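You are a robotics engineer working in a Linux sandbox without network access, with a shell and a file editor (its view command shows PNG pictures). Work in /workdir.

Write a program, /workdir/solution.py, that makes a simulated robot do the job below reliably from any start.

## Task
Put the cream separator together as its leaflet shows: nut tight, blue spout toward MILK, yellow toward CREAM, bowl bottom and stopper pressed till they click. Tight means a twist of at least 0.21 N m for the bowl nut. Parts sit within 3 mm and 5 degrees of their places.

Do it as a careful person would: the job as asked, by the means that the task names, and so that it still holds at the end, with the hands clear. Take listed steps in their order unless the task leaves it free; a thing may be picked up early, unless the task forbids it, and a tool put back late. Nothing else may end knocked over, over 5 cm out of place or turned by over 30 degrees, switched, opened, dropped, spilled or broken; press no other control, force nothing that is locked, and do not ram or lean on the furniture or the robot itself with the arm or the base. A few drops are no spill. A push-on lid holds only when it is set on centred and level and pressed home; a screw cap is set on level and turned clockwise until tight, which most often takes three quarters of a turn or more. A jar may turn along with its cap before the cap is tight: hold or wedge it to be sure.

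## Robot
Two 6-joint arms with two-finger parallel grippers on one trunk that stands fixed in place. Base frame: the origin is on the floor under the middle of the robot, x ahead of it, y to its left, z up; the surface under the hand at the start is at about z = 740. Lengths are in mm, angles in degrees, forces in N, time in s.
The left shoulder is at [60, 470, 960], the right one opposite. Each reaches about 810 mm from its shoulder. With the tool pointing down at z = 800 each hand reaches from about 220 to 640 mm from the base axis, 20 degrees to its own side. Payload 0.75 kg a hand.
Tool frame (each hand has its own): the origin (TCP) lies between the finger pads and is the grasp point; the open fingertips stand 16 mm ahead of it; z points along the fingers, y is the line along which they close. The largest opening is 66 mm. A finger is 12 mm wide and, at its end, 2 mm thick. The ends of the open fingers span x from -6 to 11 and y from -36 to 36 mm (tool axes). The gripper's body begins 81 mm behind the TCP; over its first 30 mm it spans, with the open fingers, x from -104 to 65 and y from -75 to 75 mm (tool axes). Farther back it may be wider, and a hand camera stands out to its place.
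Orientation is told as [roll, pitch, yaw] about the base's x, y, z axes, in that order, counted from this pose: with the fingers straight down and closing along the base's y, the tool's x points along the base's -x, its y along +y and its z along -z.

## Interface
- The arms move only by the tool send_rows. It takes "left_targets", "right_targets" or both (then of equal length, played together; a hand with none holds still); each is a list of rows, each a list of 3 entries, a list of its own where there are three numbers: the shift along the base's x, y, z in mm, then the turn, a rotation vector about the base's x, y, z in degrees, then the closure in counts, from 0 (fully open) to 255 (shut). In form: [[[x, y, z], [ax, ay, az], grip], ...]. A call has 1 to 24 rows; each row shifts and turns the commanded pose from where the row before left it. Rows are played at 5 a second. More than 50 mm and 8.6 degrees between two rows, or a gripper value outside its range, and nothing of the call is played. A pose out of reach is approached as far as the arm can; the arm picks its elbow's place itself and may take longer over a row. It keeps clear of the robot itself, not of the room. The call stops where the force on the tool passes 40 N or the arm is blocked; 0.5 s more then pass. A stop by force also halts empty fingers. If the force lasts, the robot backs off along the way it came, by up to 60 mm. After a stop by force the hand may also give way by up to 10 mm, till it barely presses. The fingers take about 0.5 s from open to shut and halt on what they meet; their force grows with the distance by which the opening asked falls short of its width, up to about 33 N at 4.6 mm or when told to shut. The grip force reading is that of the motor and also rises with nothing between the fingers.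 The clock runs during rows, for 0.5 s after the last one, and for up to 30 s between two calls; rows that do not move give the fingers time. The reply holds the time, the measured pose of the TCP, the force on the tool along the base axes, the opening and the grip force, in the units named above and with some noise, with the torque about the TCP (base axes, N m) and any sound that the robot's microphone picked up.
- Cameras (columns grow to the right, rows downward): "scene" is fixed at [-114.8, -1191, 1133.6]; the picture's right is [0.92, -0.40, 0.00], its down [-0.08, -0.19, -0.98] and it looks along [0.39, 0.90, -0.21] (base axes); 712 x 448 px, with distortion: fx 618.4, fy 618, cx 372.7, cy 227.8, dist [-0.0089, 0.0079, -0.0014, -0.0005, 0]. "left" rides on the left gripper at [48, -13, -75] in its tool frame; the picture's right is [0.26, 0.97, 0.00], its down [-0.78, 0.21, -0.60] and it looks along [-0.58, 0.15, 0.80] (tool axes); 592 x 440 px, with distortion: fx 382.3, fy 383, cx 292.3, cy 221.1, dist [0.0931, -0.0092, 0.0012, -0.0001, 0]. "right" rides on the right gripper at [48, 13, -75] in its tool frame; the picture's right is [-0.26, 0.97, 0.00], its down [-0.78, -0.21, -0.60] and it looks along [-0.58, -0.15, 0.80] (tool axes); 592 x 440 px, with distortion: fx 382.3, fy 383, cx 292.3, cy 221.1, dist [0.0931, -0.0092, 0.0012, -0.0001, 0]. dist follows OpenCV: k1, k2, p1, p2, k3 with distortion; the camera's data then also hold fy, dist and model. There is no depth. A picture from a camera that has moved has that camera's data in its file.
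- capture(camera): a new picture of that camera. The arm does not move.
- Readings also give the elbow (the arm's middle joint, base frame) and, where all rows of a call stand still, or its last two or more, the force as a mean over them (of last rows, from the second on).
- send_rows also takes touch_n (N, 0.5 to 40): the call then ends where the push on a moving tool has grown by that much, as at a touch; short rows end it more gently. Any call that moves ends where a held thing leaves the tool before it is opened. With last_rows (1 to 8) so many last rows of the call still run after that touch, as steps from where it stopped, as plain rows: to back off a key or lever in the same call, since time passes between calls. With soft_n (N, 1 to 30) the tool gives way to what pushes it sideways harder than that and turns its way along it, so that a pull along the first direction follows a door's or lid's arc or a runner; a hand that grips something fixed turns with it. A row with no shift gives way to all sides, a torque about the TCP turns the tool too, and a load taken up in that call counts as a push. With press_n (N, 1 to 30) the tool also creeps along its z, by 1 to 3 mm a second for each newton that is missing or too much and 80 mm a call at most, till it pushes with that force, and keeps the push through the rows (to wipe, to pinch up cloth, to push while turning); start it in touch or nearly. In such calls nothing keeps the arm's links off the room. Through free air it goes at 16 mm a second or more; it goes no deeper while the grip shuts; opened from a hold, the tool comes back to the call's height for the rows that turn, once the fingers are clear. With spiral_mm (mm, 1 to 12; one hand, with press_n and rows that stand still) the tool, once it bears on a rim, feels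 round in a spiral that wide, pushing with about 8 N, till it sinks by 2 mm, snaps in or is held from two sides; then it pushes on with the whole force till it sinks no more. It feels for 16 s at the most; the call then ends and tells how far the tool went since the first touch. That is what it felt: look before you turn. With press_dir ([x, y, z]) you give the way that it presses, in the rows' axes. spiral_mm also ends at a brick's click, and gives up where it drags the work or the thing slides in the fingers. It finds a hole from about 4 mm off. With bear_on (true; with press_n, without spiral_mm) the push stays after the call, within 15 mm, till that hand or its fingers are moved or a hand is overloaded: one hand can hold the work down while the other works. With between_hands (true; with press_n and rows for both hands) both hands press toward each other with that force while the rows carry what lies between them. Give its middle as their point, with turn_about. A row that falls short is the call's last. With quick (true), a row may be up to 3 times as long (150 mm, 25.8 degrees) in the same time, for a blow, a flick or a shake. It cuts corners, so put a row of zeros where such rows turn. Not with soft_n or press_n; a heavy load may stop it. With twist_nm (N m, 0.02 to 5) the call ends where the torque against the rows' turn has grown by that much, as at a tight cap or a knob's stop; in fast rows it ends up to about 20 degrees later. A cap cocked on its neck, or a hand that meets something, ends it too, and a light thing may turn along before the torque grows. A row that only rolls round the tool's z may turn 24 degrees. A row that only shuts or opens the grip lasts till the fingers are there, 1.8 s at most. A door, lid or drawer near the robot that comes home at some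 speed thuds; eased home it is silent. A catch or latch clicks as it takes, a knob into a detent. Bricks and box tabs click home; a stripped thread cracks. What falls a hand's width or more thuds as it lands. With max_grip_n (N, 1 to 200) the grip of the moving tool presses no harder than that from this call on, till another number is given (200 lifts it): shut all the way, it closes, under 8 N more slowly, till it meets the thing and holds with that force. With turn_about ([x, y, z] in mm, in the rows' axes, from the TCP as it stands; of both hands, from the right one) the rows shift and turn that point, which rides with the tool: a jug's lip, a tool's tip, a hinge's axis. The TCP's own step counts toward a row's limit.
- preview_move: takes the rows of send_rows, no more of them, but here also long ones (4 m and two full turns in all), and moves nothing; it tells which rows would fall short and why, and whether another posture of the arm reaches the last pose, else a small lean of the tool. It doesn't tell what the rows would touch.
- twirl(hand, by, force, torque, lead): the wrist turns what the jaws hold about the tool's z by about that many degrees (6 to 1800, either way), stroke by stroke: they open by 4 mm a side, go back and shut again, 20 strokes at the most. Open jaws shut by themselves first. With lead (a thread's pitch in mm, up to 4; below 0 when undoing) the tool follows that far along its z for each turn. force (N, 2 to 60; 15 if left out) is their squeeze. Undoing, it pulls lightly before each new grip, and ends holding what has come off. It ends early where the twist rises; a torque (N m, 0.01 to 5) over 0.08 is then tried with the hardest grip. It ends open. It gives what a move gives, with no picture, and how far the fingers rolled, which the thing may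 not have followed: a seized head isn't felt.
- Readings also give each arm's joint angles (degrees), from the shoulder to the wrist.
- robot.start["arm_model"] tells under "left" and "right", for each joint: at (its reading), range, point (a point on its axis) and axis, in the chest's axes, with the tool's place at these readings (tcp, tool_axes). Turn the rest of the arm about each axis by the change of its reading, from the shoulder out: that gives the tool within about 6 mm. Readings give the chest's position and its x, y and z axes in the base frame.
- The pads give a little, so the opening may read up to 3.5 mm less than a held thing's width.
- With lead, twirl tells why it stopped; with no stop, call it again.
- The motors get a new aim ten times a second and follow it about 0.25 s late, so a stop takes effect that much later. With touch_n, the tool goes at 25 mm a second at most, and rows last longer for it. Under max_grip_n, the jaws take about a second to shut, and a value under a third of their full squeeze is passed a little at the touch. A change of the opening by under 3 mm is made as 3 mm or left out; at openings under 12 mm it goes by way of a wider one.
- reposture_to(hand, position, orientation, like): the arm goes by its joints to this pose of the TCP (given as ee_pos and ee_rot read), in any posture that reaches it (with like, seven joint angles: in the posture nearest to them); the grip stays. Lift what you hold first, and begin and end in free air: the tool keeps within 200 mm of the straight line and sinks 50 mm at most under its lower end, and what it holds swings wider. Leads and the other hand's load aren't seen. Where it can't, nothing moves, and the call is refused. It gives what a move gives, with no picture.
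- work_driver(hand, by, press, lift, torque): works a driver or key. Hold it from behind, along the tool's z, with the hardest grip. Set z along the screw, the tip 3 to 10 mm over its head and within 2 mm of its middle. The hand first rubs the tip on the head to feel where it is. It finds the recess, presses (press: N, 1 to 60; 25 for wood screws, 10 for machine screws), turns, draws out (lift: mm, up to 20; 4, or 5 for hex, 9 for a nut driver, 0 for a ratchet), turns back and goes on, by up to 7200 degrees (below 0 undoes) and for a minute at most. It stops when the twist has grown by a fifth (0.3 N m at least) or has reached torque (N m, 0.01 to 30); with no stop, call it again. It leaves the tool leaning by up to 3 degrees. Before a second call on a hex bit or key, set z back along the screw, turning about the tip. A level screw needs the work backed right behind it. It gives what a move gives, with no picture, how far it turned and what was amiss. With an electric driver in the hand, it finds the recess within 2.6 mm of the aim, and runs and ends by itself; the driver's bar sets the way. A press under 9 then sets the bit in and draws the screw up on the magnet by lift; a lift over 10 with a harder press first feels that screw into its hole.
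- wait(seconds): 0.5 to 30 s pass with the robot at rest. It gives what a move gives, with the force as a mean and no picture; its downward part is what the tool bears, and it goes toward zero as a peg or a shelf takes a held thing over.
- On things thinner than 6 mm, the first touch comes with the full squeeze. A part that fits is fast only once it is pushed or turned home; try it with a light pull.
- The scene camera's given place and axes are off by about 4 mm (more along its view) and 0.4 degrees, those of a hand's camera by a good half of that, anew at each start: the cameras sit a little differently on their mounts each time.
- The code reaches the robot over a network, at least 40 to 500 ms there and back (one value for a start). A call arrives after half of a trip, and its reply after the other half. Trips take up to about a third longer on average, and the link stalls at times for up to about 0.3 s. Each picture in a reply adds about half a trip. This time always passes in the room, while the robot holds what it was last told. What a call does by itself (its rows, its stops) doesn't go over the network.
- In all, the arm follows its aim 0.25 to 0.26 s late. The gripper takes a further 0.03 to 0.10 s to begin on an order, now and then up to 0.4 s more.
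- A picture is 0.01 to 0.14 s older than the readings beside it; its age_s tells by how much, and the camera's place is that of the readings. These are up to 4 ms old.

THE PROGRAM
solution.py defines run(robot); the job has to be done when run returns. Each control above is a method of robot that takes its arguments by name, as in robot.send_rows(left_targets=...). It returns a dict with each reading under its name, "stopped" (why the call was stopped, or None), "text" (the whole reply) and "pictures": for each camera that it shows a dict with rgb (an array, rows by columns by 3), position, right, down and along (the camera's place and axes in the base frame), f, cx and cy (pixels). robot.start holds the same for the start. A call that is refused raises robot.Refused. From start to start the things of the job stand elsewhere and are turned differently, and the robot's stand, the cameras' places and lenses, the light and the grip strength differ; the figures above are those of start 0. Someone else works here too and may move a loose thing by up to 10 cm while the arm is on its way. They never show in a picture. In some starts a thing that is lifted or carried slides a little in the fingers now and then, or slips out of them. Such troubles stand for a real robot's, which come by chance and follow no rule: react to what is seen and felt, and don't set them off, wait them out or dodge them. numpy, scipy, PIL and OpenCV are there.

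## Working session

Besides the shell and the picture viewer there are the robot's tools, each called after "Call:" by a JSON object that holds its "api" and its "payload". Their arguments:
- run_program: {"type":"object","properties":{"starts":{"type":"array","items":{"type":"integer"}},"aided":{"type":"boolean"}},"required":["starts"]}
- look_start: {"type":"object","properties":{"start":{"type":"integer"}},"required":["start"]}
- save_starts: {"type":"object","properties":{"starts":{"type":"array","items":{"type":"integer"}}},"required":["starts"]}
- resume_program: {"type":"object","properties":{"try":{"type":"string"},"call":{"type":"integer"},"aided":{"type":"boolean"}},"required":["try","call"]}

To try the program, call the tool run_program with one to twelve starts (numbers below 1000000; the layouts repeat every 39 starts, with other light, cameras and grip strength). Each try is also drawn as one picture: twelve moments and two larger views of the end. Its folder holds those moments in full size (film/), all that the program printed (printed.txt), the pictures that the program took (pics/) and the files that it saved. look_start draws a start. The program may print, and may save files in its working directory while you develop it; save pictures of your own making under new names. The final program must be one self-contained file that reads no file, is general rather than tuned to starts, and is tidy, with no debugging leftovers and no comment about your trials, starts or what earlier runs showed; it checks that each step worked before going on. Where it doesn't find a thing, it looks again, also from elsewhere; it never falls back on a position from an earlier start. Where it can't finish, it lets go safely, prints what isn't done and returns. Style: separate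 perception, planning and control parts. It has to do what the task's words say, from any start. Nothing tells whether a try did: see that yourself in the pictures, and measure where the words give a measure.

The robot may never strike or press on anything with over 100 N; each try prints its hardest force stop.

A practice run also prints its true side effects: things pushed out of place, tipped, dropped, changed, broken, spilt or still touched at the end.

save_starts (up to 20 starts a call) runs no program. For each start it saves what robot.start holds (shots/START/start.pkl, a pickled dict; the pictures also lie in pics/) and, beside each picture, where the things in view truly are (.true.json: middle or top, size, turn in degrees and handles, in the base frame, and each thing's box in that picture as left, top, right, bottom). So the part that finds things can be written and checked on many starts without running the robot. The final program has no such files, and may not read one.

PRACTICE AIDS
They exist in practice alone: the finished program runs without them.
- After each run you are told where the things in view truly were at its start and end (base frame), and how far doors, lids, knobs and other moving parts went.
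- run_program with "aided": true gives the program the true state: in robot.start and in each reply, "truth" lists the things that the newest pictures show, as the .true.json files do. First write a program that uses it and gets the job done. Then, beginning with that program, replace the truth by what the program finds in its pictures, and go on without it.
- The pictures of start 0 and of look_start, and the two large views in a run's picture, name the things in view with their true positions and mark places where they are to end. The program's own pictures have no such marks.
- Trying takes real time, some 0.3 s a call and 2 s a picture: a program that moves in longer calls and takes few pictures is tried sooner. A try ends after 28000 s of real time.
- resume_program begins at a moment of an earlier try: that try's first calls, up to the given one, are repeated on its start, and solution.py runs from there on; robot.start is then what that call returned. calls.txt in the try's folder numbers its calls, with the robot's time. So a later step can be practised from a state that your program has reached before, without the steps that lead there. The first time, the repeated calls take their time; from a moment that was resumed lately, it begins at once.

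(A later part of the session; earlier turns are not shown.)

```bash
cd /workdir && cat src/25*
```

```text
# ======================================================================================
# Perception: finding the parts, and the arms' errors with them
# ======================================================================================

@dataclass(frozen=True)
class Kind:
    """How a thing is known: by its clearest circles, and by the colour along one more; each is (radius, height)."""
    count: int
    circles: tuple
    paint: tuple
    colour: object = lambda r, g, b: True
    support: float = 0.55


KINDS = {
    "base": Kind(1, ((48, 66), (50.1, 57.9), (55.9, 57.9), (11.9, 68.9)), (53, 58), lambda r, g, b: b < r),
    "bottom": Kind(1, ((35.8, 19), (37.7, 16), (43, 8), (43, 0)), (25, 19), lambda r, g, b: g > 0.7 * r),
    "ring": Kind(1, ((38.3, 9.3), (43.4, 9.3)), (41, 4.9), lambda r, g, b: g < 0.6 * r),
    "disc": Kind(4, ((32.9, 0), (13.5, 22), (10.4, 22)), (26, 6.3)),
    "hood": Kind(1, ((41.9, 33.9), (18, 65), (10.6, 65)), (31, 43.5), lambda r, g, b: g > 0.65 * r),
    "nut": Kind(1, ((15.8, 14), (6.1, 14)), (11, 14)),
    "blue": Kind(1, ((45.8, 65), (49.1, 65), (54.9, 58)), (52.5, 58), lambda r, g, b: b > 0.95 * r),
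    "yellow": Kind(1, ((45.8, 53), (49.1, 53), (54.9, 46)), (52.5, 46), lambda r, g, b: b < 0.8 * g and g > 0.65 * r),
    "chamber": Kind(1, ((55, 12.9), (27.1, 39), (25.4, 39)), (42, 13), lambda r, g, b: b > 0.45 * r),
    "float": Kind(1, ((22, 9.7), (22, 0), (5.9, 24)), (15, 9.8), lambda r, g, b: g < 0.62 * r),
    "can": Kind(1, ((64.9, 78), (62.4, 78)), (25, 16)),
    "holder": Kind(1, ((24, 22), (6.6, 22)), (15, 22), lambda r, g, b: g > 0.58 * r),
    "stopper": Kind(1, (), (9.3, 78), lambda r, g, b: r < 130, support=0.46),
}

ALL_ROUND = np.arange(0, 360, 0.75) * DEG
KNOB = 78.0
STOPPER_RESTS = ((9.5, 91.3), (17.0, 84.5))
LYING_STOPPER = Shape(edges=[[(x0 - KNOB, side * r0, 0), (x1 - KNOB, side * r1, 0)] for side in (-1, 1)
                             for r0, x0, r1, x1 in ((9.2, 87, 9.2, 68), (4, 66, 4, 21), (6, 14, 6, 4), (0, 88, 8, 88))])


def circle_points(radius, z, count=24):
    angles = np.linspace(0, 2 * np.pi, count, endpoint=False)
    return np.c_[radius * np.cos(angles), radius * np.sin(angles), np.full(count, z)]


def axis_difference(a, b):
    """The twist that nudges b's origin and axis onto a's."""
    return np.concatenate([a[..., :3, 3] - b[..., :3, 3], np.cross(b[..., :3, 2], a[..., :3, 2])], axis=-1)


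class Thing:
    """A thing at one place, with what is known of that place beforehand and the sightings of it there."""

    def __init__(self, kind, at, doubt):
        self.kind, self.shape = kind, SHAPES[kind]
        self.pose, self.anchor, self.doubt = at, at, doubt
        self.sightings = []
        self.votes = np.zeros(len(ALL_ROUND))
        self.placed = False

    @classmethod
    def on_table(cls, kind, at):
        if kind == "stopper":
            level = aimed(at, unit(at[:3, 2] * [1, 1, 0]))
            return cls(kind, pose(np.r_[at[:2, 3], TABLE + 10], level), spread(50, 3, 5, 20))
        upright = pose(np.r_[at[:2, 3], TABLE + (4.5 if kind == "ring" else 0)], aimed(at, UP))
        return cls(kind, upright, spread(50, 5, 1) if kind == "ring" else spread(50, 0.1, 0.05))

    @property
    def place(self):
        return self.pose[:3, 3]

    @property
    def evidence(self):
        return np.inf if self.placed else sum((seen.support - 0.4) * seen.share for seen in self.sightings)

    @property
    def paleness(self):
        """Blue over red: low for brass, high for steel."""
        return np.median([seen.colour[2] / seen.colour[0] for seen in self.sightings if seen.colour is not None])

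    def shown_in(self, picture):
        return any(seen.q is picture.q for seen in self.sightings)

    def orient(self, picture):
        """Turns the thing about its axis to where its blocks fit the pictures so far best."""
        poses = pose(self.place) @ turn(2, ALL_ROUND)
        points, directions = self.shape.contour(np.array([0, 0, 1e5]), 3, rims=False)
        self.votes += np.maximum(picture.agreement(points, directions, poses), 0) ** 2
        self.pose = poses[self.votes.argmax()]


def stopper_guesses(picture, plan):
    """Poses of a lying stopper whose knob would be one of the dark, colourless spots."""
    red, _, blue = cv2.split(cv2.GaussianBlur(picture.rgb, (0, 0), 1.5))
    dull = np.clip((190 - red - 2 * np.abs(red - blue)) / 70, 0, 1) * np.clip(6 * blue / (red + 1) - 1.6, 0, 1)
    dull = plan.at_height(sample(dull * picture.usable, plan.pixels), 12)
    spot, around = (cv2.GaussianBlur(dull, (0, 0), size / plan.cell) for size in (4, 14))
    points, directions = LYING_STOPPER.contour(np.zeros(3), 4)
    tries = twist_grid(steps(6, 1.5), steps(6, 1.5), about_z=np.arange(0, 360, 2.5) * DEG)
    for place in plan.peaks(spot - around, 0.15, 4):
        poses = nudged(pose(np.r_[place, TABLE + 12]), tries)
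        scores = picture.agreement(points, directions, poses)
        scores += 0.6 * sample(spot, (poses[:, :2, 3] - plan.corner) / plan.cell)
        for height, tilt in STOPPER_RESTS if scores.max() > 0.45 else ():
            knob = poses[scores.argmax()]
            knob = nudged(knob, np.r_[(knob[:3, 3] - plan.eye) * (12 - height) / plan.height, 0, 0, 0])
            yield from knob @ turn(2, steps(6, 3) * DEG) @ turn(1, tilt * DEG) @ shift(z=-KNOB)


def detect(picture, kinds, rough, known=()):
    """The things of these kinds that stand on the table in the picture, as (kind, sighting).

    With rough, the camera's pose is still some millimetres and degrees off.
    """
    plan, found = Plan(picture), []
    for kind in kinds:
        looks, shape = KINDS[kind], SHAPES[kind]
        if kind == "stopper":
            guesses, doubt, tries = stopper_guesses(picture, plan), spread(5, 8, 3, 5) if rough else spread(5, 1.5, 1.5, 5), None
        else:
            score = np.mean([plan.circle(*circle) for circle in looks.circles], axis=0)
            guesses = [Thing.on_table(kind, pose(np.r_[place, 0])).pose
                       for place in plan.peaks(score, 0.17, looks.count + 2)]
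            doubt = spread(5, 8, 3) if rough else spread(5, 5 if kind == "ring" else 1.5, 0.7)
        for guess in guesses:
            if kind != "stopper":
                ray = (guess[:3, 3] - plan.eye) / -plan.height
                tries = twist_grid(*[steps(1.5, 1.5)] * 2, steps(12 if rough else 4.5 * (kind == "ring"), 1.5))
                tries[:, :2] += tries[:, 2:3] * ray[:2]
            seen = picture.fit(shape, guess, doubt, tries, known, edges=False)
            if seen is not None and seen.support > looks.support:
                seen.colour = picture.colour(apply(seen.pose, circle_points(*looks.paint)))
                if seen.colour is not None and looks.colour(*seen.colour):
                    found.append((kind, seen))
    accepted, standing = [], list(known)
    for kind, seen in sorted(found, key=lambda f: -f[1].support - 0.002 * SHAPES[f[0]].radius):
        points, _, share = picture.contour(SHAPES[kind], seen.pose, 6, standing, edges=False)
        points = apply(seen.pose, points)
        if share > 0.4 and all(np.percentile(other.shape.distance(apply(inverse(other.pose), points)), 10) > 0
                               for other in standing):
            accepted.append((kind, seen))
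            standing.append(Thing(kind, seen.pose, None))
    return accepted


def ink_blueness(base, middle, pictures):
    """Above 0 for a blue word about this heading on the base's wall, below for a brown one, 0 if none is seen."""
    angles, heights = np.meshgrid(middle + steps(16, 0.25) * DEG, np.arange(19, 25.5, 0.25))
    word = base.place + np.dstack([50.1 * np.cos(angles), 50.1 * np.sin(angles), heights])
    outwards = np.array([np.cos(middle), np.sin(middle), 0])
    for picture in sorted(pictures, key=lambda p: -unit(p.eye[:3, 3] - word[0, 64]) @ outwards):
        if (unit(picture.eye[:3, 3] - word[0, 64]) @ outwards > 0.3
                and picture.shows(word[::5, ::8].reshape(-1, 3), [base]).mean() > 0.9):
            tones = np.log(sample(picture.rgb, picture.pixels(word)) + 5)
            red, _, blue = cv2.split(tones - cv2.blur(tones, (31, 1)))
            if np.median(tones[..., 1] - tones[..., 0]) > -0.45 and red.std() > 0.05:
                return 1 - (red * blue).sum() / (red * red).sum()
    return 0.0


def milk_heading(base, pictures):
    """The way that the label's blue word, MILK, points: square to the line of the tabs. None if it isn't seen."""
    line = heading(base.pose[:3, 0])
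    for front in (line, line + np.pi):
        inks = [ink_blueness(base, front + side * 26 * DEG, pictures) for side in (1, -1)]
        note("inks", front=front / DEG, inks=inks)
        if abs(inks[0] - inks[1]) > 0.35:
            return front + np.sign(inks[0] - inks[1]) * np.pi / 2
    return None


def find_held(picture, held):
    """Sights a part in the hand near its last pose there, or where it may have slid or swung to between the pads."""
    hand = picture.camera.model.hand_pose(picture.q)
    pads = hand @ shift(z=-6)
    slides = nudged(np.eye(4), twist_grid(steps(8, 1), 0, np.arange(-4, 11), 0, steps(24, 1.5) * DEG))
    poses = pads @ slides @ inverse(pads) @ held.pose
    points, directions, _ = picture.contour(held.shape, held.pose, 12, (), edges=False)
    guesses = held.pose, poses[picture.agreement(points, directions, poses).argmax()]
    found = [picture.fit(held.shape, guess, spread(3, 3, 4, 0.01), twist_grid(*[steps(reach, 0.75)] * 3), edges=False)
             for guess, reach in zip(guesses, (3, 1.5))]
    scores = [0 if seen is None else seen.support - doubt for seen, doubt in zip(found, (0, 0.03))]
    note("held", scores=np.array(scores), moved=axis_difference(found[np.argmax(scores)].pose, held.pose), draw=(picture, [(held.shape, found[np.argmax(scores)].pose)]))
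    return found[np.argmax(scores)] if max(scores) > 0.36 else None


def find_leaflet(base, pictures):
    """The leaflet that stands behind the base, by its foot and its slanting sides."""
    at = pose(base.place + [200, 0, 0])
    for edges, tries in (([[(0, -170, 1), (0, 170, 1)]], twist_grid(steps(70, 2), about_z=steps(12, 0.5) * DEG)),
                         ([[(0, y, 1), (80, y, 158)] for y in (-210, 210)], twist_grid(y=steps(90, 2)))):
        poses = nudged(at, tries)
        contour = Shape(edges=edges).contour(np.zeros(3), 8)
        at = poses[sum(np.maximum(picture.agreement(*contour, poses), 0) ** 2 for picture in pictures).argmax()]
    return Thing("leaflet", at, None)


class Scene:
    """What stands where. Every sighting also serves to work out the arms' errors.

    Former things no longer stand where they were sighted. Odds tell, over the table, where to look for a missing one.
    """

    FLOOR = np.diag(spread(0.2, 0.3, 0.25, 0.25) ** 2)
    GRID = twist_grid(np.arange(230, 760, 25), np.arange(-720, 460, 25), TABLE + 5)[:, :3]

    def __init__(self, cameras):
        self.cameras = cameras
        self.things = []
        self.former = []
        self.fixtures = []
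        self.in_hand = None
        self.odds = np.ones(len(self.GRID))

    def all_of(self, kind):
        return [thing for thing in self.things if thing.kind == kind]

    def loose(self, kind):
        return [thing for thing in self.all_of(kind) if not thing.placed]

    def remove(self, thing):
        if thing in self.things:
            self.things.remove(thing)
            self.former.append(thing)

    def add_loose(self, thing):
        thing.anchor, thing.doubt = thing.pose, spread(3, 3, 5)
        self.things.append(thing)

    def suspect(self, place):
        """Something has gone astray near this place."""
        distance = np.linalg.norm((self.GRID - place)[:, :2], axis=1)
        self.odds += 4 * np.exp(-(distance / 110) ** 2) + 0.5 * np.exp(-distance / 200)

    def likeliest_spot(self):
        """Among or near the known things, but not under one of them."""
        outline = self.outline()
        odds = self.odds * [np.exp(min(cv2.pointPolygonTest(outline, p[:2], True) + 30, 0) / 25) for p in self.GRID]
        for thing in self.things + self.fixtures:
            local = apply(inverse(thing.pose), self.GRID)
            covered = np.linalg.norm(local[:, :2], axis=1) < thing.shape.outline[:, 0].max(initial=0) + 10
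            odds[(covered & (thing.kind != "stopper")) | (thing.shape.distance(local) < 10)] = 0
        distance = np.linalg.norm(self.GRID[:, None] - self.GRID, axis=2)
        return self.GRID[(np.exp(-(distance / 45) ** 2) @ odds).argmax()]

    def outline(self):
        """The hull of all places where things have stood."""
        return cv2.convexHull(np.array([thing.place[:2] for thing in self.things + self.former], np.float32))

    def rule_out(self, spot):
        self.odds *= 1 - 0.7 * np.exp(-(np.linalg.norm(self.GRID - spot, axis=1) / 60) ** 2)

    def _expected(self, kind):
        return KINDS[kind].count - (kind == self.in_hand)

    def missing(self):
        return [kind for kind in KINDS if len(self.all_of(kind)) < self._expected(kind)]

    def _keep_best(self):
        self.things = [thing for kind in KINDS
                       for thing in sorted(self.all_of(kind), key=lambda t: -t.evidence)[:self._expected(kind)]]

    def _take_in(self, picture, kinds, rough=False):
        """Adds the things of these kinds that the picture shows."""
        known = [thing for thing in self.things if thing.placed or thing.kind not in kinds]
        for kind, seen in detect(picture, kinds, rough, known):
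            near = [thing for thing in self.loose(kind)
                    if np.linalg.norm((thing.place - seen.pose[:3, 3])[:2]) < (45 if rough else 10)]
            if not near:
                near.append(Thing.on_table(kind, seen.pose))
                self.things += near
            if not near[0].shown_in(picture):
                near[0].sightings.append(seen)

    def _sight(self, picture, thing, held):
        """Fits a thing near where it is thought to be; None where it is out of view."""
        middle = apply(inverse(picture.eye) @ thing.pose, np.array([0, 0, thing.shape.height / 2]))
        if not (40 < middle[2] < 450 and np.hypot(*middle[:2]) < middle[2] + thing.shape.radius):
            return None
        others = [other for other in [*self.things, *held] if other is not thing
                  and np.linalg.norm(other.place - thing.place) < 350]
        seen = picture.fit(thing.shape, thing.pose, spread(3, 2, 1, 3), twist_grid(*[steps(3, 0.75)] * 2), others,
                           edges=False)
        if seen is not None:
            seen.colour = picture.colour(apply(seen.pose, circle_points(*KINDS[thing.kind].paint)), others)
        return seen

    def _note_view(self, picture):
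        """Takes from a picture which way nozzles and tabs point, and which parts of the table have been seen."""
        for thing in self.things:
            if thing.shape.blocks and thing.shown_in(picture):
                thing.orient(picture)
        near = np.linalg.norm(self.GRID - picture.eye[:3, 3], axis=1) < 480
        seen = picture.shows(self.GRID[near], self.things)
        around = np.mean([picture.shows(self.GRID[near] + off) for off in circle_points(40, 10, 8)], axis=0)
        self.odds[near] *= 1 - 0.85 * seen * around ** 4

    def survey(self, pictures):
        """Finds all things anew: first roughly, then with the arms' errors known from that."""
        for rough in (True, False):
            self.things = []
            for picture in pictures:
                self._take_in(picture, KINDS, rough)
            self._keep_best()
            self.adjust(12)
        for picture in pictures:
            self._note_view(picture)

    def update(self, picture, held=()):
        """Sights the known things, drops those that should show in the picture but don't, and adds missing ones."""
        for thing in [thing for thing in self.things if thing.sightings or not thing.placed]:
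            seen = self._sight(picture, thing, held)
            if seen is not None and seen.share > 0.15 and seen.support > KINDS[thing.kind].support - 0.07:
                thing.sightings.append(seen)
            elif seen is not None and seen.share > 0.6 and seen.support < 0.33 and not thing.placed:
                note("gone", kind=thing.kind, s=seen.support, share=seen.share, draw=(picture, [(thing.shape, thing.pose)]))
                self.remove(thing)
                self.suspect(thing.place)
        if self.missing():
            self._take_in(picture, self.missing())
            self._keep_best()
        self.adjust()
        self._note_view(picture)

    def renew(self, thing):
        """The thing, moved to its last sighting if the earlier ones don't agree with that."""
        seen = thing.sightings[-1]
        if np.linalg.norm(axis_difference(seen.pose, thing.pose) * [1, 1, 0, 40, 40, 0]) < 2:
            return thing
        moved = Thing(thing.kind, aimed(pose(seen.pose[:3, 3], thing.pose), seen.pose[:3, 2]), thing.doubt)
        moved.anchor, moved.sightings, moved.votes = thing.anchor, [thing.sightings.pop()], thing.votes
        self.remove(thing)
        self.things.append(moved)
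        self.adjust()
        return moved

    def adjust(self, rounds=4):
        """Fits the arms' errors and the things' poses to all sightings."""
        things = [thing for thing in self.things + self.former if thing.sightings]
        size = len(ArmModel.SPREAD)
        first = size * len(self.cameras)
        prior = 1 / np.concatenate([ArmModel.SPREAD] * len(self.cameras) + [t.doubt for t in things]) ** 2
        for done in range(rounds):
            normal = np.diag(prior)
            pull = -prior * np.concatenate([camera.model.errors for camera in self.cameras]
                                           + [axis_difference(t.pose, t.anchor) for t in things])
            for n, camera in enumerate(self.cameras):
                pairs = [(k, seen) for k, thing in enumerate(things) for seen in thing.sightings
                         if seen.camera is camera]
                if not pairs:
                    continue
                q = np.array([seen.q for _, seen in pairs])
                poses = camera.model.hand_pose(q) @ np.array([seen.in_hand for _, seen in pairs])
                twists = camera.model.error_twists(q)
                twists[..., :3] += np.cross(twists[..., 3:], poses[:, None, :3, 3])
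                for (k, seen), at, twist in zip(pairs, poses, twists):
                    miss = axis_difference(at, things[k].pose)
                    weight = seen.weight @ np.linalg.inv(3 * np.eye(6) + self.FLOOR @ seen.weight)
                    weight = weight / (1 + miss @ weight @ miss / (12 * 3.0 ** max(rounds - 5 - done, 0)))
                    rows = np.c_[twist.T, -np.eye(6)]
                    columns = np.r_[n * size:(n + 1) * size, first + 6 * k:first + 6 * k + 6]
                    normal[np.ix_(columns, columns)] += rows.T @ weight @ rows
                    pull[columns] -= rows.T @ weight @ miss
            step = np.linalg.solve(normal, pull)
            for camera, change in zip(self.cameras, step[:first].reshape(-1, size)):
                camera.model.errors += change
            for thing, change in zip(things, step[first:].reshape(-1, 6)):
                axis = thing.pose[:3, 2]
                thing.pose = nudged(thing.pose, np.r_[change[:3], change[3:] - (change[3:] @ axis) * axis])
```

```bash
cd /workdir && cat src/30* src/35*
```

```text
# ======================================================================================
# Planning: grips, views and routes
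# ======================================================================================

@dataclass(frozen=True)
class Grip:
    """How a part is taken: by its wall at a radius, or (radius 0) across its axis.

    The fingertips go down to the height tip and the fingers' middle crosses the part at the height middle.
    The hand comes in with the opening wide, finds the part to measure width, and lets go with narrow.
    """
    radius: float
    tip: float
    middle: float
    width: float
    wide: float
    narrow: float


GRIPS = {
    "bottom": Grip(0, 42, 54, 19.8, 44, 36),
    "ring": Grip(40.85, 1.2, 3.5, 5.1, 22, 13),
    "disc": Grip(0, 15, 19, 27, 48, 38),
    "hood": Grip(0, 55.5, 60.5, 36, 56, 48),
    "nut": Grip(0, 3.5, 8.5, 31.6, 52, 44),
    "blue": Grip(47.7, 59.4, 62.7, 3.8, 22, 10),
    "yellow": Grip(47.7, 47, 50.5, 3.8, 22, 12),
    "chamber": Grip(0, 21, 30, 55.2, 66, 66),
    "float": Grip(0, 12, 18, 11.8, 32, 20),
    "can": Grip(63.65, 60, 70, 2.5, 24, 14),
    "stopper": Grip(0, 4.5, KNOB, 18.4, 34, 30),
}
STEM_GRIPS = (Grip(0, 4.5, 54, 8, 24, 20), Grip(0, 4.5, 34, 8, 24, 20))

TURNS = np.arange(0, 360, 10) * DEG
APPROACH = 60.0


@dataclass(eq=False)
class Hold:
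    """The hand's pose on a part."""
    cost: float
    hand: np.ndarray
    grip: Grip


@cache
def holds(kind):
    grip = GRIPS[kind]
    if kind == "stopper":
        ways = [(abs(tilt - 50) / 30, grip, tilt) for tilt in (40, 45, 50, 55, 60, 65, 70, 80, 90, 100, 110, 120)]
        ways += [(2 + abs(tilt - 90) / 30, stem, tilt) for stem in STEM_GRIPS for tilt in (60, 75, 90, 105, 120)]
        return [Hold(cost, shift(z=grip.middle) @ pointing_down(0, tilt * DEG) @ turn(2, roll) @ shift(z=grip.tip), grip)
                for cost, grip, tilt in ways for roll in (0, np.pi)]
    found = []
    for tilt in np.array([0, 5, -5, 10, -10, 15, -15, 20, -20, 25, 30, 35, 40, 45]) * DEG:
        depth = (grip.middle - grip.tip - 3.0 * abs(np.sin(tilt))) / np.cos(tilt)
        for side in (1, -1) if grip.radius else (0,):
            hand = shift(0, side * grip.radius, grip.middle) @ pointing_down(0, tilt) @ shift(z=depth)
            cost = abs(tilt) / (25 * DEG) + (tilt / (20 * DEG)) ** 2
            found += [Hold(cost, turn(2, angle) @ hand, grip) for angle in (TURNS if SHAPES[kind].blocks else [0])]
    return found


@cache
def hand_points(opening):
    """Points over the fingers, the camera and the gripper's body, and the room that each needs about it."""
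    levels = np.array([0, 0.04, 0.08, 0.13, 0.2, 0.3, 0.4, 0.55, 0.7, 0.85, 1, 1.25])[:, None, None]
    fingers = np.concatenate([tip + (root - tip) * levels for tip, root in finger_corners(opening)])
    fingers = np.concatenate([fingers, (fingers + np.roll(fingers, 1, axis=1)) / 2]).reshape(-1, 3)
    body = twist_grid(np.linspace(-103, 56, 8), np.linspace(-70, 70, 7), [-102, -130])[:, :3]
    body = np.vstack([body, twist_grid([35, 55], [-25, 0, 25], -90)[:, :3]])
    wrist = twist_grid(z=[-160, -190, -216])[:, :3]
    return (np.vstack([fingers, body, wrist]),
            np.r_[np.zeros(len(fingers)), np.full(len(body), 8.0), np.full(len(wrist), 48.0)])


@cache
def part_points(kind):
    shape = SHAPES[kind]
    points = [circle_points(r, z, int(8 + r / 3)) for r, z in shape.outline[:-1]]
    points += [twist_grid(np.linspace(*block[:2], 4), block[2:4], block[4:6])[:, :3] for block in shape.blocks]
    return np.vstack(points)


def resting(kind, at):
    """The pose in which a part rests on the table when it is set down from this one."""
    if kind != "stopper":
        return pose(np.r_[at[:2, 3], TABLE], aimed(at, UP))
    if at[2, 3] < TABLE + 20 and abs(at[2, 2]) < 0.2:
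        return at
    return pose(np.r_[at[:2, 3], TABLE + 10.5], aimed(at, unit(at[:3, 2] * [1, 1, 0] + [1e-6, 0, 0])))


def strain(model, q):
    """The cost of postures: high near a joint's end and with the forearm rolled, infinite out of reach."""
    room = model.room(q) / DEG
    cost = np.maximum(1 - room / 22, 0) ** 2 * 3 + np.nan_to_num(q[..., 3] / (75 * DEG)) ** 2
    return np.where(room > 4, cost + np.nan_to_num(q[..., 5] / (200 * DEG)) ** 2, np.inf)


def cheapest(costs, extra):
    """The index and total of the least cost, where extra(index) is worked out only while it can matter."""
    best, least = None, np.inf
    for index in np.argsort(costs):
        if costs[index] >= least:
            break
        total = costs[index] + extra(index)
        if total < least:
            best, least = index, total
    return best, least


def squeeze(gap, least, ample):
    """The cost of passing something by this gap."""
    return np.inf if gap < least else 3 * max(1 - (gap - least) / (ample - least), 0) ** 2


def closely(gap):
    """What a gap counts as where the fingers are meant to come close."""
    return np.minimum(5.5 + 4 * gap, gap + 8)


@dataclass(eq=False)
class Goal:
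    """Where a part is to go, from how far above it comes down, and by how much it is turned clockwise there."""
    pose: np.ndarray
    above: float
    sweep: float = 0.0


@dataclass
class Carry:
    """One arm's way to take a part to a goal: the hand's poses on the part as it lies and as it ends."""
    cost: float
    side: str
    grip: Grip
    pick: np.ndarray
    place: np.ndarray


class Planner:
    """Plans among a set of things. A load is a held part's kind and its pose in the hand frame."""

    def __init__(self, cameras, things):
        self.cameras = cameras
        self.things = list(things)
        self.ends = {}

    def changed(self, without=(), added=()):
        return Planner(self.cameras, [thing for thing in self.things if thing not in without] + list(added))

    def gaps(self, side, q, opening, load=None, close=()):
        """For each posture, the least distance of arm and load from anything. The close things may come nearer."""
        model = self.cameras[side].model
        points, needs = hand_points(round(opening))
        if load is not None:
            carried = apply(load[1], part_points(load[0]))
            points, needs = np.vstack([points, carried]), np.r_[needs, np.zeros(len(carried))]
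        forearm = apply(model.frames(q)[3], twist_grid(z=-np.arange(40, 280, 40))[:, :3])
        points = np.concatenate([apply(model.hand_pose(q), points), forearm], axis=1)
        needs = np.r_[needs, np.full(forearm.shape[1], 40.0)]
        x, y, z = np.moveaxis(points, -1, 0)
        gaps = np.minimum(closely(z - TABLE) if close else z - TABLE, np.maximum(x - 175, z - 836))
        gaps = np.minimum(gaps, np.maximum(np.hypot(x - model.shoulder[0], np.abs(y) - abs(model.shoulder[1])) - 95,
                                           z - 1010))
        for thing in self.things:
            middle = apply(thing.pose, np.array([0, 0, thing.shape.height / 2]))
            reach = np.hypot(thing.shape.radius, thing.shape.height / 2) + 40 + needs
            near = ((points - middle) ** 2).sum(axis=-1) < reach ** 2
            if near.any():
                distance = thing.shape.distance(apply(inverse(thing.pose), points[near]))
                gaps[near] = np.minimum(gaps[near], closely(distance) if thing in close else distance)
        return (gaps - needs).min(axis=1)

    def _best_turn(self, side, part, hand, turns, moves, opening, close):
        """The cheapest turn of a hold about the part's axis, where the hand also makes the moves from it."""
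        model = self.cameras[side].model
        q = model.joints(np.stack([move(part @ turn(2, turns) @ hand) for move in moves], axis=1))
        smooth = np.abs(np.diff(q, axis=1)).max(axis=(1, 2)) < 60 * DEG
        costs = np.where(smooth, strain(model, q).max(axis=1), np.inf)
        index, cost = cheapest(costs, lambda k: squeeze(self.gaps(side, q[k], opening, close=close).min(), 4, 9))
        return (None if index is None else turn(2, turns[index]) @ hand), cost

    def pick(self, side, thing, hold):
        turns = np.zeros(1) if thing.shape.blocks else TURNS
        if thing.kind == "stopper":
            turns = heading(thing.pose[2, :2]) + np.pi + steps(15, 5) * DEG
        moves = [lambda hand: shift(z=20) @ hand] + [lambda hand, back=back: hand @ shift(z=-back)
                                                     for back in (0, 15, 35, APPROACH)]
        close = [thing] + [other for other in self.things if other.kind == "rest" and thing.kind == "ring"
                           or other.placed and thing.place[2] > TABLE + 40]
        return self._best_turn(side, thing.pose, hold.hand, turns, moves, hold.grip.wide, close)

    def place(self, side, kind, goal, hold):
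        turns = np.zeros(1) if SHAPES[kind].blocks else TURNS
        if kind == "stopper" and goal.pose[2, 2] < 0.5:
            turns = heading(goal.pose[2, :2]) + np.pi + steps(15, 5) * DEG
        moves = [lambda hand, up=up: shift(z=up * goal.above) @ hand for up in (1, 0.6, 0.3, 0)]
        turned = goal.pose @ turn(2, -goal.sweep / 2) @ inverse(goal.pose)
        moves += [lambda hand: turned @ hand @ shift(z=-20), lambda hand: turned @ turned @ hand @ shift(z=-45)]
        moves += [lambda hand: turned @ turned @ hand] if goal.sweep else []
        final = Thing(kind, goal.pose, None)
        close = [thing for thing in self.things if thing.placed] + [final]
        return self._best_turn(side, goal.pose, hold.hand, turns, moves, hold.grip.narrow, close)

    def carry(self, thing, goal, sides=HANDS):
        """The best way for one arm to take the thing to the goal, or None."""
        options = list(itertools.product(sides, holds(thing.kind)))
        rest = self.changed(without=[thing])
        if thing not in self.things:
            self.things.append(thing)
        plan = {thing: lambda side, hold: self.pick(side, thing, hold),
                goal: lambda side, hold: rest.place(side, thing.kind, goal, hold)}
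        carries = {}

        def extra(index):
            side, hold = options[index]
            for end in sorted(plan, key=lambda end: (end, side, hold) not in self.ends):
                if (end, side, hold) not in self.ends:
                    self.ends[end, side, hold] = plan[end](side, hold)
                if self.ends[end, side, hold][0] is None:
                    return np.inf
            (pick, pick_cost), (place, place_cost) = (self.ends[end, side, hold] for end in plan)
            carries[index] = Carry(hold.cost + pick_cost + place_cost, side, hold.grip, pick, place)
            return pick_cost + place_cost

        return carries.get(cheapest([hold.cost for _, hold in options], extra)[0])

    def pick_cost(self, thing):
        """The cost of the best way to take the thing at all."""
        options = list(itertools.product(HANDS, holds(thing.kind)))
        return cheapest([hold.cost for _, hold in options], lambda k: self.pick(options[k][0], thing, options[k][1])[1])[1]

    def free_spots(self, thing, area):
        """Poses in which the thing could be set down within the area's outline, well clear of all else."""
        x, y = (np.arange(low, high, 30.0) for low, high in zip(area.min(axis=(0, 1)), area.max(axis=(0, 1))))
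        places = [np.r_[p, TABLE] for p in itertools.product(x, y) if cv2.pointPolygonTest(area, p, False) > 0]
        lying = resting(thing.kind, thing.pose)
        centred = shift(*-apply(lying, thing.shape.height / 2 * UP)[:2], -TABLE) @ lying
        turns = TURNS[::3] if thing.shape.blocks or thing.kind == "stopper" else np.zeros(1)
        spots = (np.array([pose(place) for place in places])[:, None] @ turn(2, turns) @ centred).reshape(-1, 4, 4)
        points, room = apply(spots, part_points(thing.kind)), np.full(len(spots), np.inf)
        for other in self.things:
            if other is not thing:
                room = np.minimum(room, other.shape.distance(apply(inverse(other.pose), points)).min(axis=1))
        return spots[room > 22], room[room > 22]

    def _ease(self, side, kind, poses):
        """A quick guess, with nothing in the way, at the cost of taking hold of a part at each of these poses."""
        model = self.cameras[side].model
        hands = np.array([hold.hand for hold in holds(kind)])
        costs = np.array([hold.cost for hold in holds(kind)])
        if kind == "stopper":
            poses = poses @ turn(2, np.arctan2(poses[:, 2, 1], poses[:, 2, 0]) + np.pi)
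        elif SHAPES[kind].blocks:
            hands, costs = hands[::7], costs[::7]
        else:
            hands, costs = (turn(2, TURNS[::3])[:, None] @ hands).reshape(-1, 4, 4), np.tile(costs, len(TURNS[::3]))
        return (strain(model, model.joints(poses[:, None] @ hands @ shift(z=-APPROACH))) + costs).min(axis=1)

    def relay(self, thing, goal, area, later):
        """The best spot to set a thing down, from where it can go to the goal by the later planner.

        Returns the cost of both ways, the spot and the carry to it; or None.
        """
        spots, room = self.changed(added=later.things).free_spots(thing, area)
        ease = {side: self._ease(side, thing.kind, spots) for side in HANDS}
        first = {side: self._ease(side, thing.kind, thing.pose[None])[0] for side in HANDS}
        second = {side: self._ease(side, thing.kind, goal.pose[None])[0] if thing.kind != "stopper" else 0
                  for side in HANDS}
        guess = (np.min([ease[side] + first[side] for side in HANDS], axis=0)
                 + np.min([ease[side] + second[side] for side in HANDS], axis=0)
                 + 2 * np.maximum(1 - room / 90, 0) + np.linalg.norm(spots[:, :3, 3] - thing.place, axis=1) / 600)
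        later, found = later.changed(without=[thing]), []
        for attempt in range(14):
            index = guess.argmin()
            if not np.isfinite(guess[index]) or (found and attempt > 3):
                break
            spot, moved = Goal(spots[index], 35), Thing(thing.kind, spots[index], None)
            guess += 2.5 * np.exp(-(np.linalg.norm((spots - spot.pose)[:, :3] * [40, 40, 40, 1], axis=(1, 2)) / 70) ** 2)
            onward = later.carry(moved, goal)
            later.things.remove(moved)
            there = onward and self.carry(thing, spot)
            if there:
                found.append((there.cost + onward.cost, spot, there))
        return min(found, key=lambda option: option[0], default=None)

    def refuge(self, side, held, in_hand, grip, area):
        """A spot where a held thing can be set down as it is held, and the hand's pose on it there."""
        hold = Hold(0, inverse(in_hand), grip)
        spots, room = self.free_spots(held, area)
        places = {}

        def extra(index):
            places[index], cost = self.place(side, held.kind, Goal(spots[index], 35), hold)
            return cost

        index, _ = cheapest(np.linalg.norm(spots[:, :3, 3] - held.place, axis=1) / 100 - np.minimum(room, 60) / 20, extra)
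        if index is None:
            raise Trouble("there is no spot to set the part down")
        return Goal(spots[index], 35), places[index]

    def stroke(self, nut):
        """The side, the hand's pose on the nut and the clockwise sweep from it of the best stroke for screwing."""
        options = []
        for side, hold in itertools.product(HANDS, holds("nut")):
            model, hands = self.cameras[side].model, turn(2, -np.r_[TURNS, TURNS]) @ hold.hand
            q = model.joints(nut.pose @ hands)
            costs = np.maximum(strain(model, q), strain(model, model.joints(nut.pose @ hands @ shift(z=-45))))
            costs[1:] += np.where(np.abs(np.diff(q, axis=0)).max(axis=1) < 25 * DEG, 0, np.inf)
            options += [(hold.cost + costs[k:k + count + 1].max() + 20 / count, side, hands[k], TURNS[count],
                         q[k:k + count + 1:2]) for k in range(len(TURNS)) for count in (18, 14, 10, 6)]
        close = [thing for thing in self.things if thing.placed]
        index, _ = cheapest([option[0] for option in options], lambda k: squeeze(
            self.gaps(options[k][1], options[k][4], GRIPS["nut"].narrow, close=close).min(), 4, 9))
        if index is None:
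            raise Trouble("no arm can turn the nut")
        return options[index][1:4]

    def poke(self, top, yaws=TURNS):
        """The side and the pose in which the shut fingers' lowest edge presses on a point from above."""
        options = []
        for side, tilt in itertools.product(HANDS, np.arange(0, 45, 5) * DEG):
            model = self.cameras[side].model
            hands = pose(top) @ pointing_down(yaws, tilt) @ shift(x=-4.0 * (tilt > 0))
            q = model.joints(np.stack([hands, shift(z=35) @ hands], axis=1))
            options += zip(strain(model, q).max(axis=1) + (tilt / (15 * DEG)) ** 2, [side] * len(q), hands, q)
        close = [thing for thing in self.things if thing.placed]
        index, _ = cheapest([option[0] for option in options],
                            lambda k: squeeze(self.gaps(options[k][1], options[k][3], 0, close=close).min(), 2, 7))
        if index is None:
            raise Trouble("no arm can press there")
        return options[index][1:3]

    def route(self, side, start, end, opening, load=None):
        """Postures that lead from start to end clear of everything."""
        model = self.cameras[side].model
        ends = self.gaps(side, np.array([start, end]), opening, load)
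        routes = [[end]]
        for lift, tuck in itertools.product((30, 70, 120, 180, 250, 330), (1, 0.8, 0.55)):
            hands = model.hand_pose(np.array([start, end]))
            level = hands[:, 2, 3].min() + lift
            up, down = (self._raised(model, hand, level, 1) for hand in hands)
            inner = [self._raised(model, hand, level, tuck) for hand in hands] if tuck < 1 else []
            routes += [[up, *inner, down, end], [up, *inner[:1], end], [*inner[1:], down, end]]
        routes = [np.array([start, *route]) for route in routes]
        routes = [route for route in routes if (model.room(route[1:-1]) > 2 * DEG).all()]
        lengths = [np.linalg.norm(np.diff(route, axis=0) * [3, 3, 2, 1, 1, 0.5], axis=1).sum() for route in routes]

        def extra(index):
            q = np.vstack([np.linspace(a, b, int(np.abs((b - a) * [3, 3, 2, 1, 1, 0.7]).max() / (4 * DEG)) + 2)
                           for a, b in zip(routes[index], routes[index][1:])])
            tips = model.hand_pose(q)[:, :3, 3]
            eased = np.min([gap + 0.25 * np.linalg.norm(tips - tip, axis=1) - 2
                            for gap, tip in zip(ends, tips[[0, -1]])], axis=0)
            return 4 * squeeze((self.gaps(side, q, opening, load) - np.minimum(eased, 24)).min(), -10, 0)

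        index, _ = cheapest(lengths, extra)
        if index is None:
            raise Trouble(f"the {side} arm has no clear way")
        return routes[index][1:]

    @staticmethod
    def _raised(model, hand, level, tuck):
        """The posture with the hand raised to a level, and drawn in as far as asked or needed."""
        wrist = apply(hand, np.array([0, 0, -model.tool - FINGERTIPS[2, 3]])) - model.shoulder
        height = wrist[2] + max(level - hand[2, 3], 0)
        out = np.hypot(*wrist[:2])
        farthest = np.sqrt(max(max(np.linalg.norm(wrist), 575) ** 2 - height ** 2, 0))
        scale = min(max(tuck, min(270 / out, 1)), farthest / out)
        return model.joints(shift(*(wrist[:2] * (scale - 1)), height - wrist[2]) @ hand)

    def view(self, postures, point, distance, shun=(), side_on=UP):
        """The side and posture for a good look at a point, from the arms' postures; not from near the shunned places."""
        options = []
        for side, start in postures.items():
            camera = self.cameras[side]
            lens = camera.mount[:3, 3]
            ray = unit([-10, 0, 0] - lens)
            facing = inverse(aimed(np.eye(4), -ray))
            slants = np.array([np.eye(4)] + [turn(2, a) @ turn(1, s * DEG) for a in TURNS[::4] for s in (15, 30, 50)])
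            frames = (pose(point) @ slants @ shift(z=distance))[:, None] @ turn(2, TURNS[::2])
            frames = frames.reshape(-1, 4, 4)
            q = camera.model.joints(frames @ facing @ pose(-lens))
            costs = strain(camera.model, q) + 12 * (1 - frames[:, :3, 2] @ side_on) + 0.3 * np.abs(q - start).sum(axis=1)
            for place in shun:
                costs += 3 * np.exp(-((frames[:, :3, 3] - place) ** 2).sum(axis=1) / 90 ** 2)
            options += [(cost, side, posture, frame[:3, 3]) for cost, posture, frame in zip(costs, q, frames)
                        if np.isfinite(cost)]
        patch = point + np.vstack([circle_points(25, 0, 8), np.zeros(3)])

        def extra(index):
            _, side, q, eye = options[index]
            hidden = np.zeros(len(patch), bool)
            for thing in self.things:
                local = inverse(thing.pose)
                if 20 < np.linalg.norm((thing.place - point)[:2]) < 200:
                    hidden |= thing.shape.hides(apply(local, patch), apply(local, eye))
            return 5 * hidden.mean() + squeeze(self.gaps(side, q[None], 66)[0], 15, 30)

        index, _ = cheapest([option[0] for option in options], extra)
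        return None if index is None else options[index][1:3]


# ======================================================================================
# Planning: the leaflet's steps
# ======================================================================================

@dataclass(frozen=True)
class Step:
    """A part, the kind that it fits onto, and the heights of its foot above the table.

    It begins to fit closely at entry and is home at seat. It falls the last drop, or is screwed down the last thread.
    """
    name: str
    kind: str
    onto: str
    seat: float
    entry: float
    drop: float = 0.0
    thread: float = 0.0
    clicks: bool = False


STEPS = (
    Step("bowl bottom", "bottom", "base", 69, 83, clicks=True),
    Step("rubber ring", "ring", "bottom", 77, 89, drop=10.5),
    Step("first steel disc", "disc", "bottom", 90, 133),
    Step("second steel disc", "disc", "bottom", 98, 133),
    Step("third steel disc", "disc", "bottom", 106, 133),
    Step("brass disc", "disc", "bottom", 114, 133),
    Step("bowl hood", "hood", "bottom", 82, 90),
    Step("bowl nut", "nut", "bottom", 147, 161, thread=10.4),
    Step("blue spout", "blue", "base", 58, 67),
    Step("yellow spout", "yellow", "blue", 116, 123),
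    Step("float chamber", "chamber", "yellow", 162, 169),
    Step("float", "float", "chamber", 175, 201),
    Step("milk can", "can", "chamber", 188, 201),
    Step("stopper", "stopper", "can", 203, 218, clicks=True),
)


def seat_of(step, base, milk):
    """The pose of a step's part at home on the base, whose label points to MILK along the heading milk."""
    return pose(base.place + step.seat * UP, turn(2, milk + np.pi * (step.kind == "yellow")))


def goal_of(step, base, milk):
    """Where the hand has to bring a step's part."""
    top = max([base.shape.height] + [other.seat + SHAPES[other.kind].height for other in STEPS[:STEPS.index(step)]])
    short = step.drop + step.thread
    return Goal(shift(z=short) @ seat_of(step, base, milk), top + 14 - step.seat - short, 60 * DEG * bool(step.thread))


def is_home(thing, seat):
    off = difference(thing.pose, seat)
    return (np.hypot(*off[:2]) < 2.6 and abs(off[2]) < 1.9 and lean(thing.pose) < 3.5 * DEG
            and (not thing.shape.blocks or abs(off[5]) < 3.5 * DEG))
```

```bash
cd /workdir && cat src/50*; cat dev/harness.py dev/build.sh dev/full.py dev/t20.py
```

```text
# ======================================================================================
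# Control: one arm
# ======================================================================================

class Stopped(Trouble):
    """The robot ended a move early."""


class Link:
    """The line to the robot; keeps the newest readings."""

    def __init__(self, robot):
        self.robot = robot
        self.readings = robot.start
        self.heard = []

    @property
    def clicked(self):
        return any("click" in sound or "snap" in sound for sound in self.heard)

    def call(self, control, **arguments):
        try:
            reply = getattr(self.robot, control)(**arguments)
        except self.robot.Refused as refusal:
            raise Trouble(f"the robot refused {control}: {refusal}") from refusal
        if "time_s" in reply:
            self.readings = reply
        if reply.get("heard"):
            self.heard.append(str(reply["heard"]))
        return reply


class Arm:
    """Moves one hand to true poses.

    A joint sags under the arm's weight, and it only starts once its command leads it by its friction band. The
    arm keeps count of each joint's command, adds sag and band to it, and learns from where the joints come to rest.
    """

    SAG = np.array([0.73, 0.4, 0.2]) * DEG
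    BAND = np.array([0.11, 0.2, 0.45, 0.18, 0.24, 0.12]) * DEG
    STICKING = np.array([0.1, 0.15, 0.13, 0.15, 0.15, 0.15]) * DEG
    STILL = np.array([0.025, 0.03, 0.04, 0.07, 0.06, 0.15]) * DEG
    STIFFNESS = np.array([60.0, 350, 260, 80, 75, 20])
    FULL_OPENING = 66.0

    def __init__(self, link, side):
        start = link.robot.start
        self.link, self.side = link, side
        self.model = ArmModel(start["arm_model"][side], np.array(start["chest position"]))
        self.grip = 0
        self.q = self._read_joints()
        self.bias = np.zeros(6)
        self.trust = np.zeros(6)
        self.sent = self.q + self._rest(self.q)

    def reading(self, name):
        return self.link.readings[f"{self.side}_{name}"]

    def read_pose(self):
        rotation = Rotation.from_euler("xyz", self.reading("ee_rot"), degrees=True).as_matrix()
        return pose(self.reading("ee_pos"), rotation) @ pointing_down()

    def _read_joints(self):
        return self.model.read_joints(self.read_pose())

    @property
    def pose(self):
        return self.model.hand_pose(self.q)

    @property
    def opening(self):
        return self.reading("opening")

    @property
    def force(self):
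        return np.array(self.reading("ft_force"))

    @property
    def twist(self):
        """The torque against turning clockwise about the fingers' direction."""
        return -np.array(self.reading("wrist_torque")) @ self.read_pose()[:3, 2]

    def refresh(self):
        self.q = self._read_joints()

    def _rest(self, q):
        """The command's lead that just holds the joints where they are."""
        lead = self.bias.copy()
        lead[self.model.SAGGING] -= self.SAG * self.model.loads(q)
        return lead

    def _band(self, q):
        return self.BAND + np.eye(6)[1] * 0.5 * DEG * abs(self.model.loads(q)[0])

    @property
    def slack(self):
        """The part of the command's lead that friction and contacts take up."""
        return wrap(self.sent - self.q - self._rest(self.q))

    def _rows(self, commands):
        """Rows that take the command from where it stands through these joint angles."""
        tools = self.model.read_pose(np.vstack([self.sent, commands]))
        rows = []
        for before, after in zip(tools, tools[1:]):
            step = difference(after, before) / [1, 1, 1, DEG, DEG, DEG]
            count = int(max(np.linalg.norm(step[:3]) / 48, np.linalg.norm(step[3:]) / 8.3)) + 1
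            rows += [[(step[:3] / count).tolist(), (step[3:] / count).tolist(), self.grip]] * count
        return rows

    def command(self, commands, **options):
        """Plays joint commands as they are."""
        rows = self._rows(commands)
        for first in range(0, len(rows), 24):
            reply = self.link.call("send_rows", **{self.side + "_targets": rows[first:first + 24]}, **options)
            stop = reply["stopped"] or next((str(reply[key]) for key in reply if "out of reach" in key), None)
            if stop:
                self.lose_count()
                raise Stopped(f"the {self.side} arm: {stop}")
        self.refresh()
        self.sent = commands[-1]

    def lose_count(self):
        """After a stop, or a move that the robot made by itself, the command's place is not known."""
        self.refresh()
        self.bias, self.trust = np.zeros(6), np.zeros(6)
        self.sent = self.q + self._rest(self.q)

    def follow(self, path, free=True, **options):
        """Runs through joint angles. With free, nothing but friction is taken to hold the joints back."""
        if np.isnan(path).any():
            raise Trouble(f"the {self.side} arm can't reach there")
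        self.refresh()
        slack, mark = self.slack, self.q.copy()
        way, since, commands = np.zeros(6), self.q.copy(), []
        for q in path:
            moves = np.abs(q - mark) > self.STILL
            new_way = np.where(moves, np.sign(q - mark), way)
            since = np.where(new_way != way, mark, since)
            way, mark = new_way, np.where(moves, q, mark)
            band, long = self._band(mark), np.clip(np.abs(mark - since) / (3 * DEG), 0, 1)
            pushing = way * np.clip(way * slack, band * (0.8 + 0.2 * long), band + self.STICKING * (1 - long))
            slack = np.where(moves, pushing, slack)
            commands.append(mark + self._rest(mark) + slack)
        self.command(np.array(commands), **options)
        if free:
            sliding = way * (self.q - since) > 0.25 * DEG
            self.trust = np.where(sliding, np.minimum(self.trust + 1, 3), self.trust)
            self.bias += sliding * (self.slack - way * self._band(self.q)) / np.maximum(self.trust, 1)

    @staticmethod
    def _shares(count):
        """Shares of a way in even steps that shorten at the end."""
        steps = np.r_[np.ones(count - 1), 0.65, 0.35] if count > 1 else np.ones(1)
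        return np.cumsum(steps) / steps.sum()

    def line(self, goal, step=25.0, free=True):
        """A straight move of the hand."""
        self.refresh()
        start = self.pose
        way = difference(goal, start)
        count = int(max(np.linalg.norm(way[:3]) / step, np.linalg.norm(way[3:]) / (5 * DEG))) + 1
        path = self.model.joints(np.array([nudged(start, way * s) for s in self._shares(count)]))
        self.follow(path, free)

    def settle(self, goal, point=(0, 0, 0), across=0.8, up=1.0, tries=5):
        """A straight move, repeated until a point of the hand frame is within the tolerances of its goal."""
        point = np.asarray(point, float)
        for done in range(tries):
            self.line(goal)
            miss = (apply(self.pose, point) - apply(goal, point)) / (1 + 0.15 * done)
            if np.hypot(*miss[:2]) < across and abs(miss[2]) < up:
                break

    def push(self, force, point):
        """Leans with this force on a point of the hand frame: each joint's command leads by what that takes."""
        self.refresh()
        torques = self.model.jacobian(self.q, apply(self.pose, point))[:3].T @ force / 1000
        lead = torques / self.STIFFNESS
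        self.command([self.q + self._rest(self.q) + lead + np.clip(lead, -self._band(self.q), self._band(self.q))])

    def relax(self):
        self.push(np.zeros(3), np.zeros(3))

    def swing(self, postures):
        """A move through postures, straight in joint space from each to the next."""
        self.refresh()
        path, last = [], self.q
        for q in postures:
            way = difference(self.model.read_pose(q), self.model.read_pose(last))
            count = int(max(np.linalg.norm(way[:3]) / 32, np.linalg.norm(way[3:]) / (6.5 * DEG),
                            np.abs(q - last).max() / (7 * DEG))) + 1
            path += [last + (q - last) * s for s in self._shares(count)]
            last = q
        self.follow(path)

    def set_opening(self, opening):
        self.refresh()
        self.grip = int(np.clip(round(255 * (1 - opening / self.FULL_OPENING)), 0, 255))
        self.command(np.array([self.sent]))


import pickle, time, os, traceback
np.set_printoptions(precision=2,suppress=True,linewidth=220)
class DEV: n=0; calls=0; link=None; log=[]; t0=time.time(); quiet=False
def dev_draw(p,items,s=1):
    im=cv2.resize(p.rgb.astype(np.uint8),None,fx=s,fy=s,interpolation=cv2.INTER_CUBIC)
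    for shape,at in items:
        X,_,_=p.contour(shape,at,4,())
        for u,v in (p.pixels(apply(at,X))+.5)*s-.5: cv2.circle(im,(int(round(u)),int(round(v))),0,(0,255,255),-1)
    return im[::-1,::-1]
def note(what,draw=None,**k):
    out=[]
    for a,v in k.items():
        if isinstance(v,np.ndarray) and v.shape==(6,) and not a.startswith('q'): v=v/[1,1,1,DEG,DEG,DEG]
        if isinstance(v,np.ndarray) and a.startswith('q'): v=v/DEG
        out.append(f'{a}={v:.2f}' if isinstance(v,(float,np.floating)) else f'{a}={v}')
    if draw:
        cv2.imwrite(f'n{DEV.calls:04d}_{what.replace(" ","_")}.jpg',dev_draw(*draw)[:,:,::-1])
    line=f'[{DEV.calls}] {what} '+' '.join(out)
    open('notes.txt','a').write(line+'\n')
_call=Link.call
def _logged(self,control,**a):
    r=_call(self,control,**a); DEV.calls+=1
    keep={k:v for k,v in r.items() if k not in('pictures','truth')}
    if control=='capture': keep['pic']=r['pictures'][a['camera']]; keep['state']={k:v for k,v in self.readings.items() if k not in('pictures','truth')}
    pickle.dump((DEV.calls,control,a,keep),open('calls.pkl','ab'))
    odd={k:v for k,v in r.items() if not k.startswith(('left_','right_','chest','right joints','left joints','stops so far','stopped in')) and k not in('text','time_s','pictures','truth') and v}
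    if odd: note('reply',**{k.replace(' ','_'):v for k,v in odd.items()})
    return r
Link.call=_logged
class _P(pickle.Pickler):
    def persistent_id(s,o):
        if isinstance(o,type) and globals().get(o.__name__) is o: return ('g',o.__name__)
        if isinstance(o,Shape):
            for k,v in SHAPES.items():
                if v is o: return ('s',k)
        if isinstance(o,Link): return ('l',)
        if isinstance(o,Picture): return ('p',o.camera.model.shoulder[1]>0,o.rgb.astype(np.uint8),o.q,o.opening)
class _U(pickle.Unpickler):
    def persistent_load(s,i):
        if i[0]=='p':
            p=Picture(None,*i[2:]); s.pics.append((p,'left' if i[1] else 'right')); return p
        return globals()[i[1]] if i[0]=='g' else SHAPES[i[1]] if i[0]=='s' else s.link
def save(w,name):
    _P(open(f'ck_{name}.pkl','wb')).dump((w,DEV.calls)); note('checkpoint '+name,call=DEV.calls,t=time.time()-DEV.t0)
def restore(path,robot=None):
    u=_U(open(path,'rb')); u.link=robot and Link(robot); u.pics=[]
    w,DEV.calls=u.load()
    for p,h in u.pics: p.camera=w.cameras[h]
    return w

_do=Assembler.do
def _do2(self,step):
    save(self,f'step{STEPS.index(step)}'); note('==== '+step.name); _do(self,step)
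Assembler.do=_do2
def go_on(robot,run,k):
    import glob
    w=restore(glob.glob(f'/workdir/runs/{run}*')[0]+f'/ck_step{k}.pkl',robot)
    try:
        for step in STEPS[k:]: w.do(step)
    except Trouble as t: print(t)
    w.stand_back()
#!/bin/bash
# build.sh [dev run file]
cd /workdir
if [ -z "$1" ]; then cat src/*.py | grep -v '^ *note(' > solution.py; else cat src/*.py dev/harness.py $1 > solution.py; fi
python -m py_compile solution.py

from lib import *
w=ck('019','step8'); step=STEPS[8]; goal=goal_of(step,w.base,w.milk); P=w.planner; th=w.scene.loose('blue')[0]
print(th.pose,w.milk,goal)
print('pick',P.pick_cost(th))
rest=P.changed(without=[th]); n=0
for side in HANDS:
    ok=[(round(h.cost+c,1)) for h in holds('blue')[:400] for c in [rest.place(side,'blue',goal,h)[1]] if np.isfinite(c)]
    print(side,len(ok),sorted(ok)[:5])
h=holds('blue')[9]; m=w.cameras['right'].model
for t in w.scene.things:
    if t.placed: print(t.kind,t.place,Planner(w.cameras,[t]).gaps('right',m.joints((goal.pose@h.hand)[None]),12,close=[t]))
```

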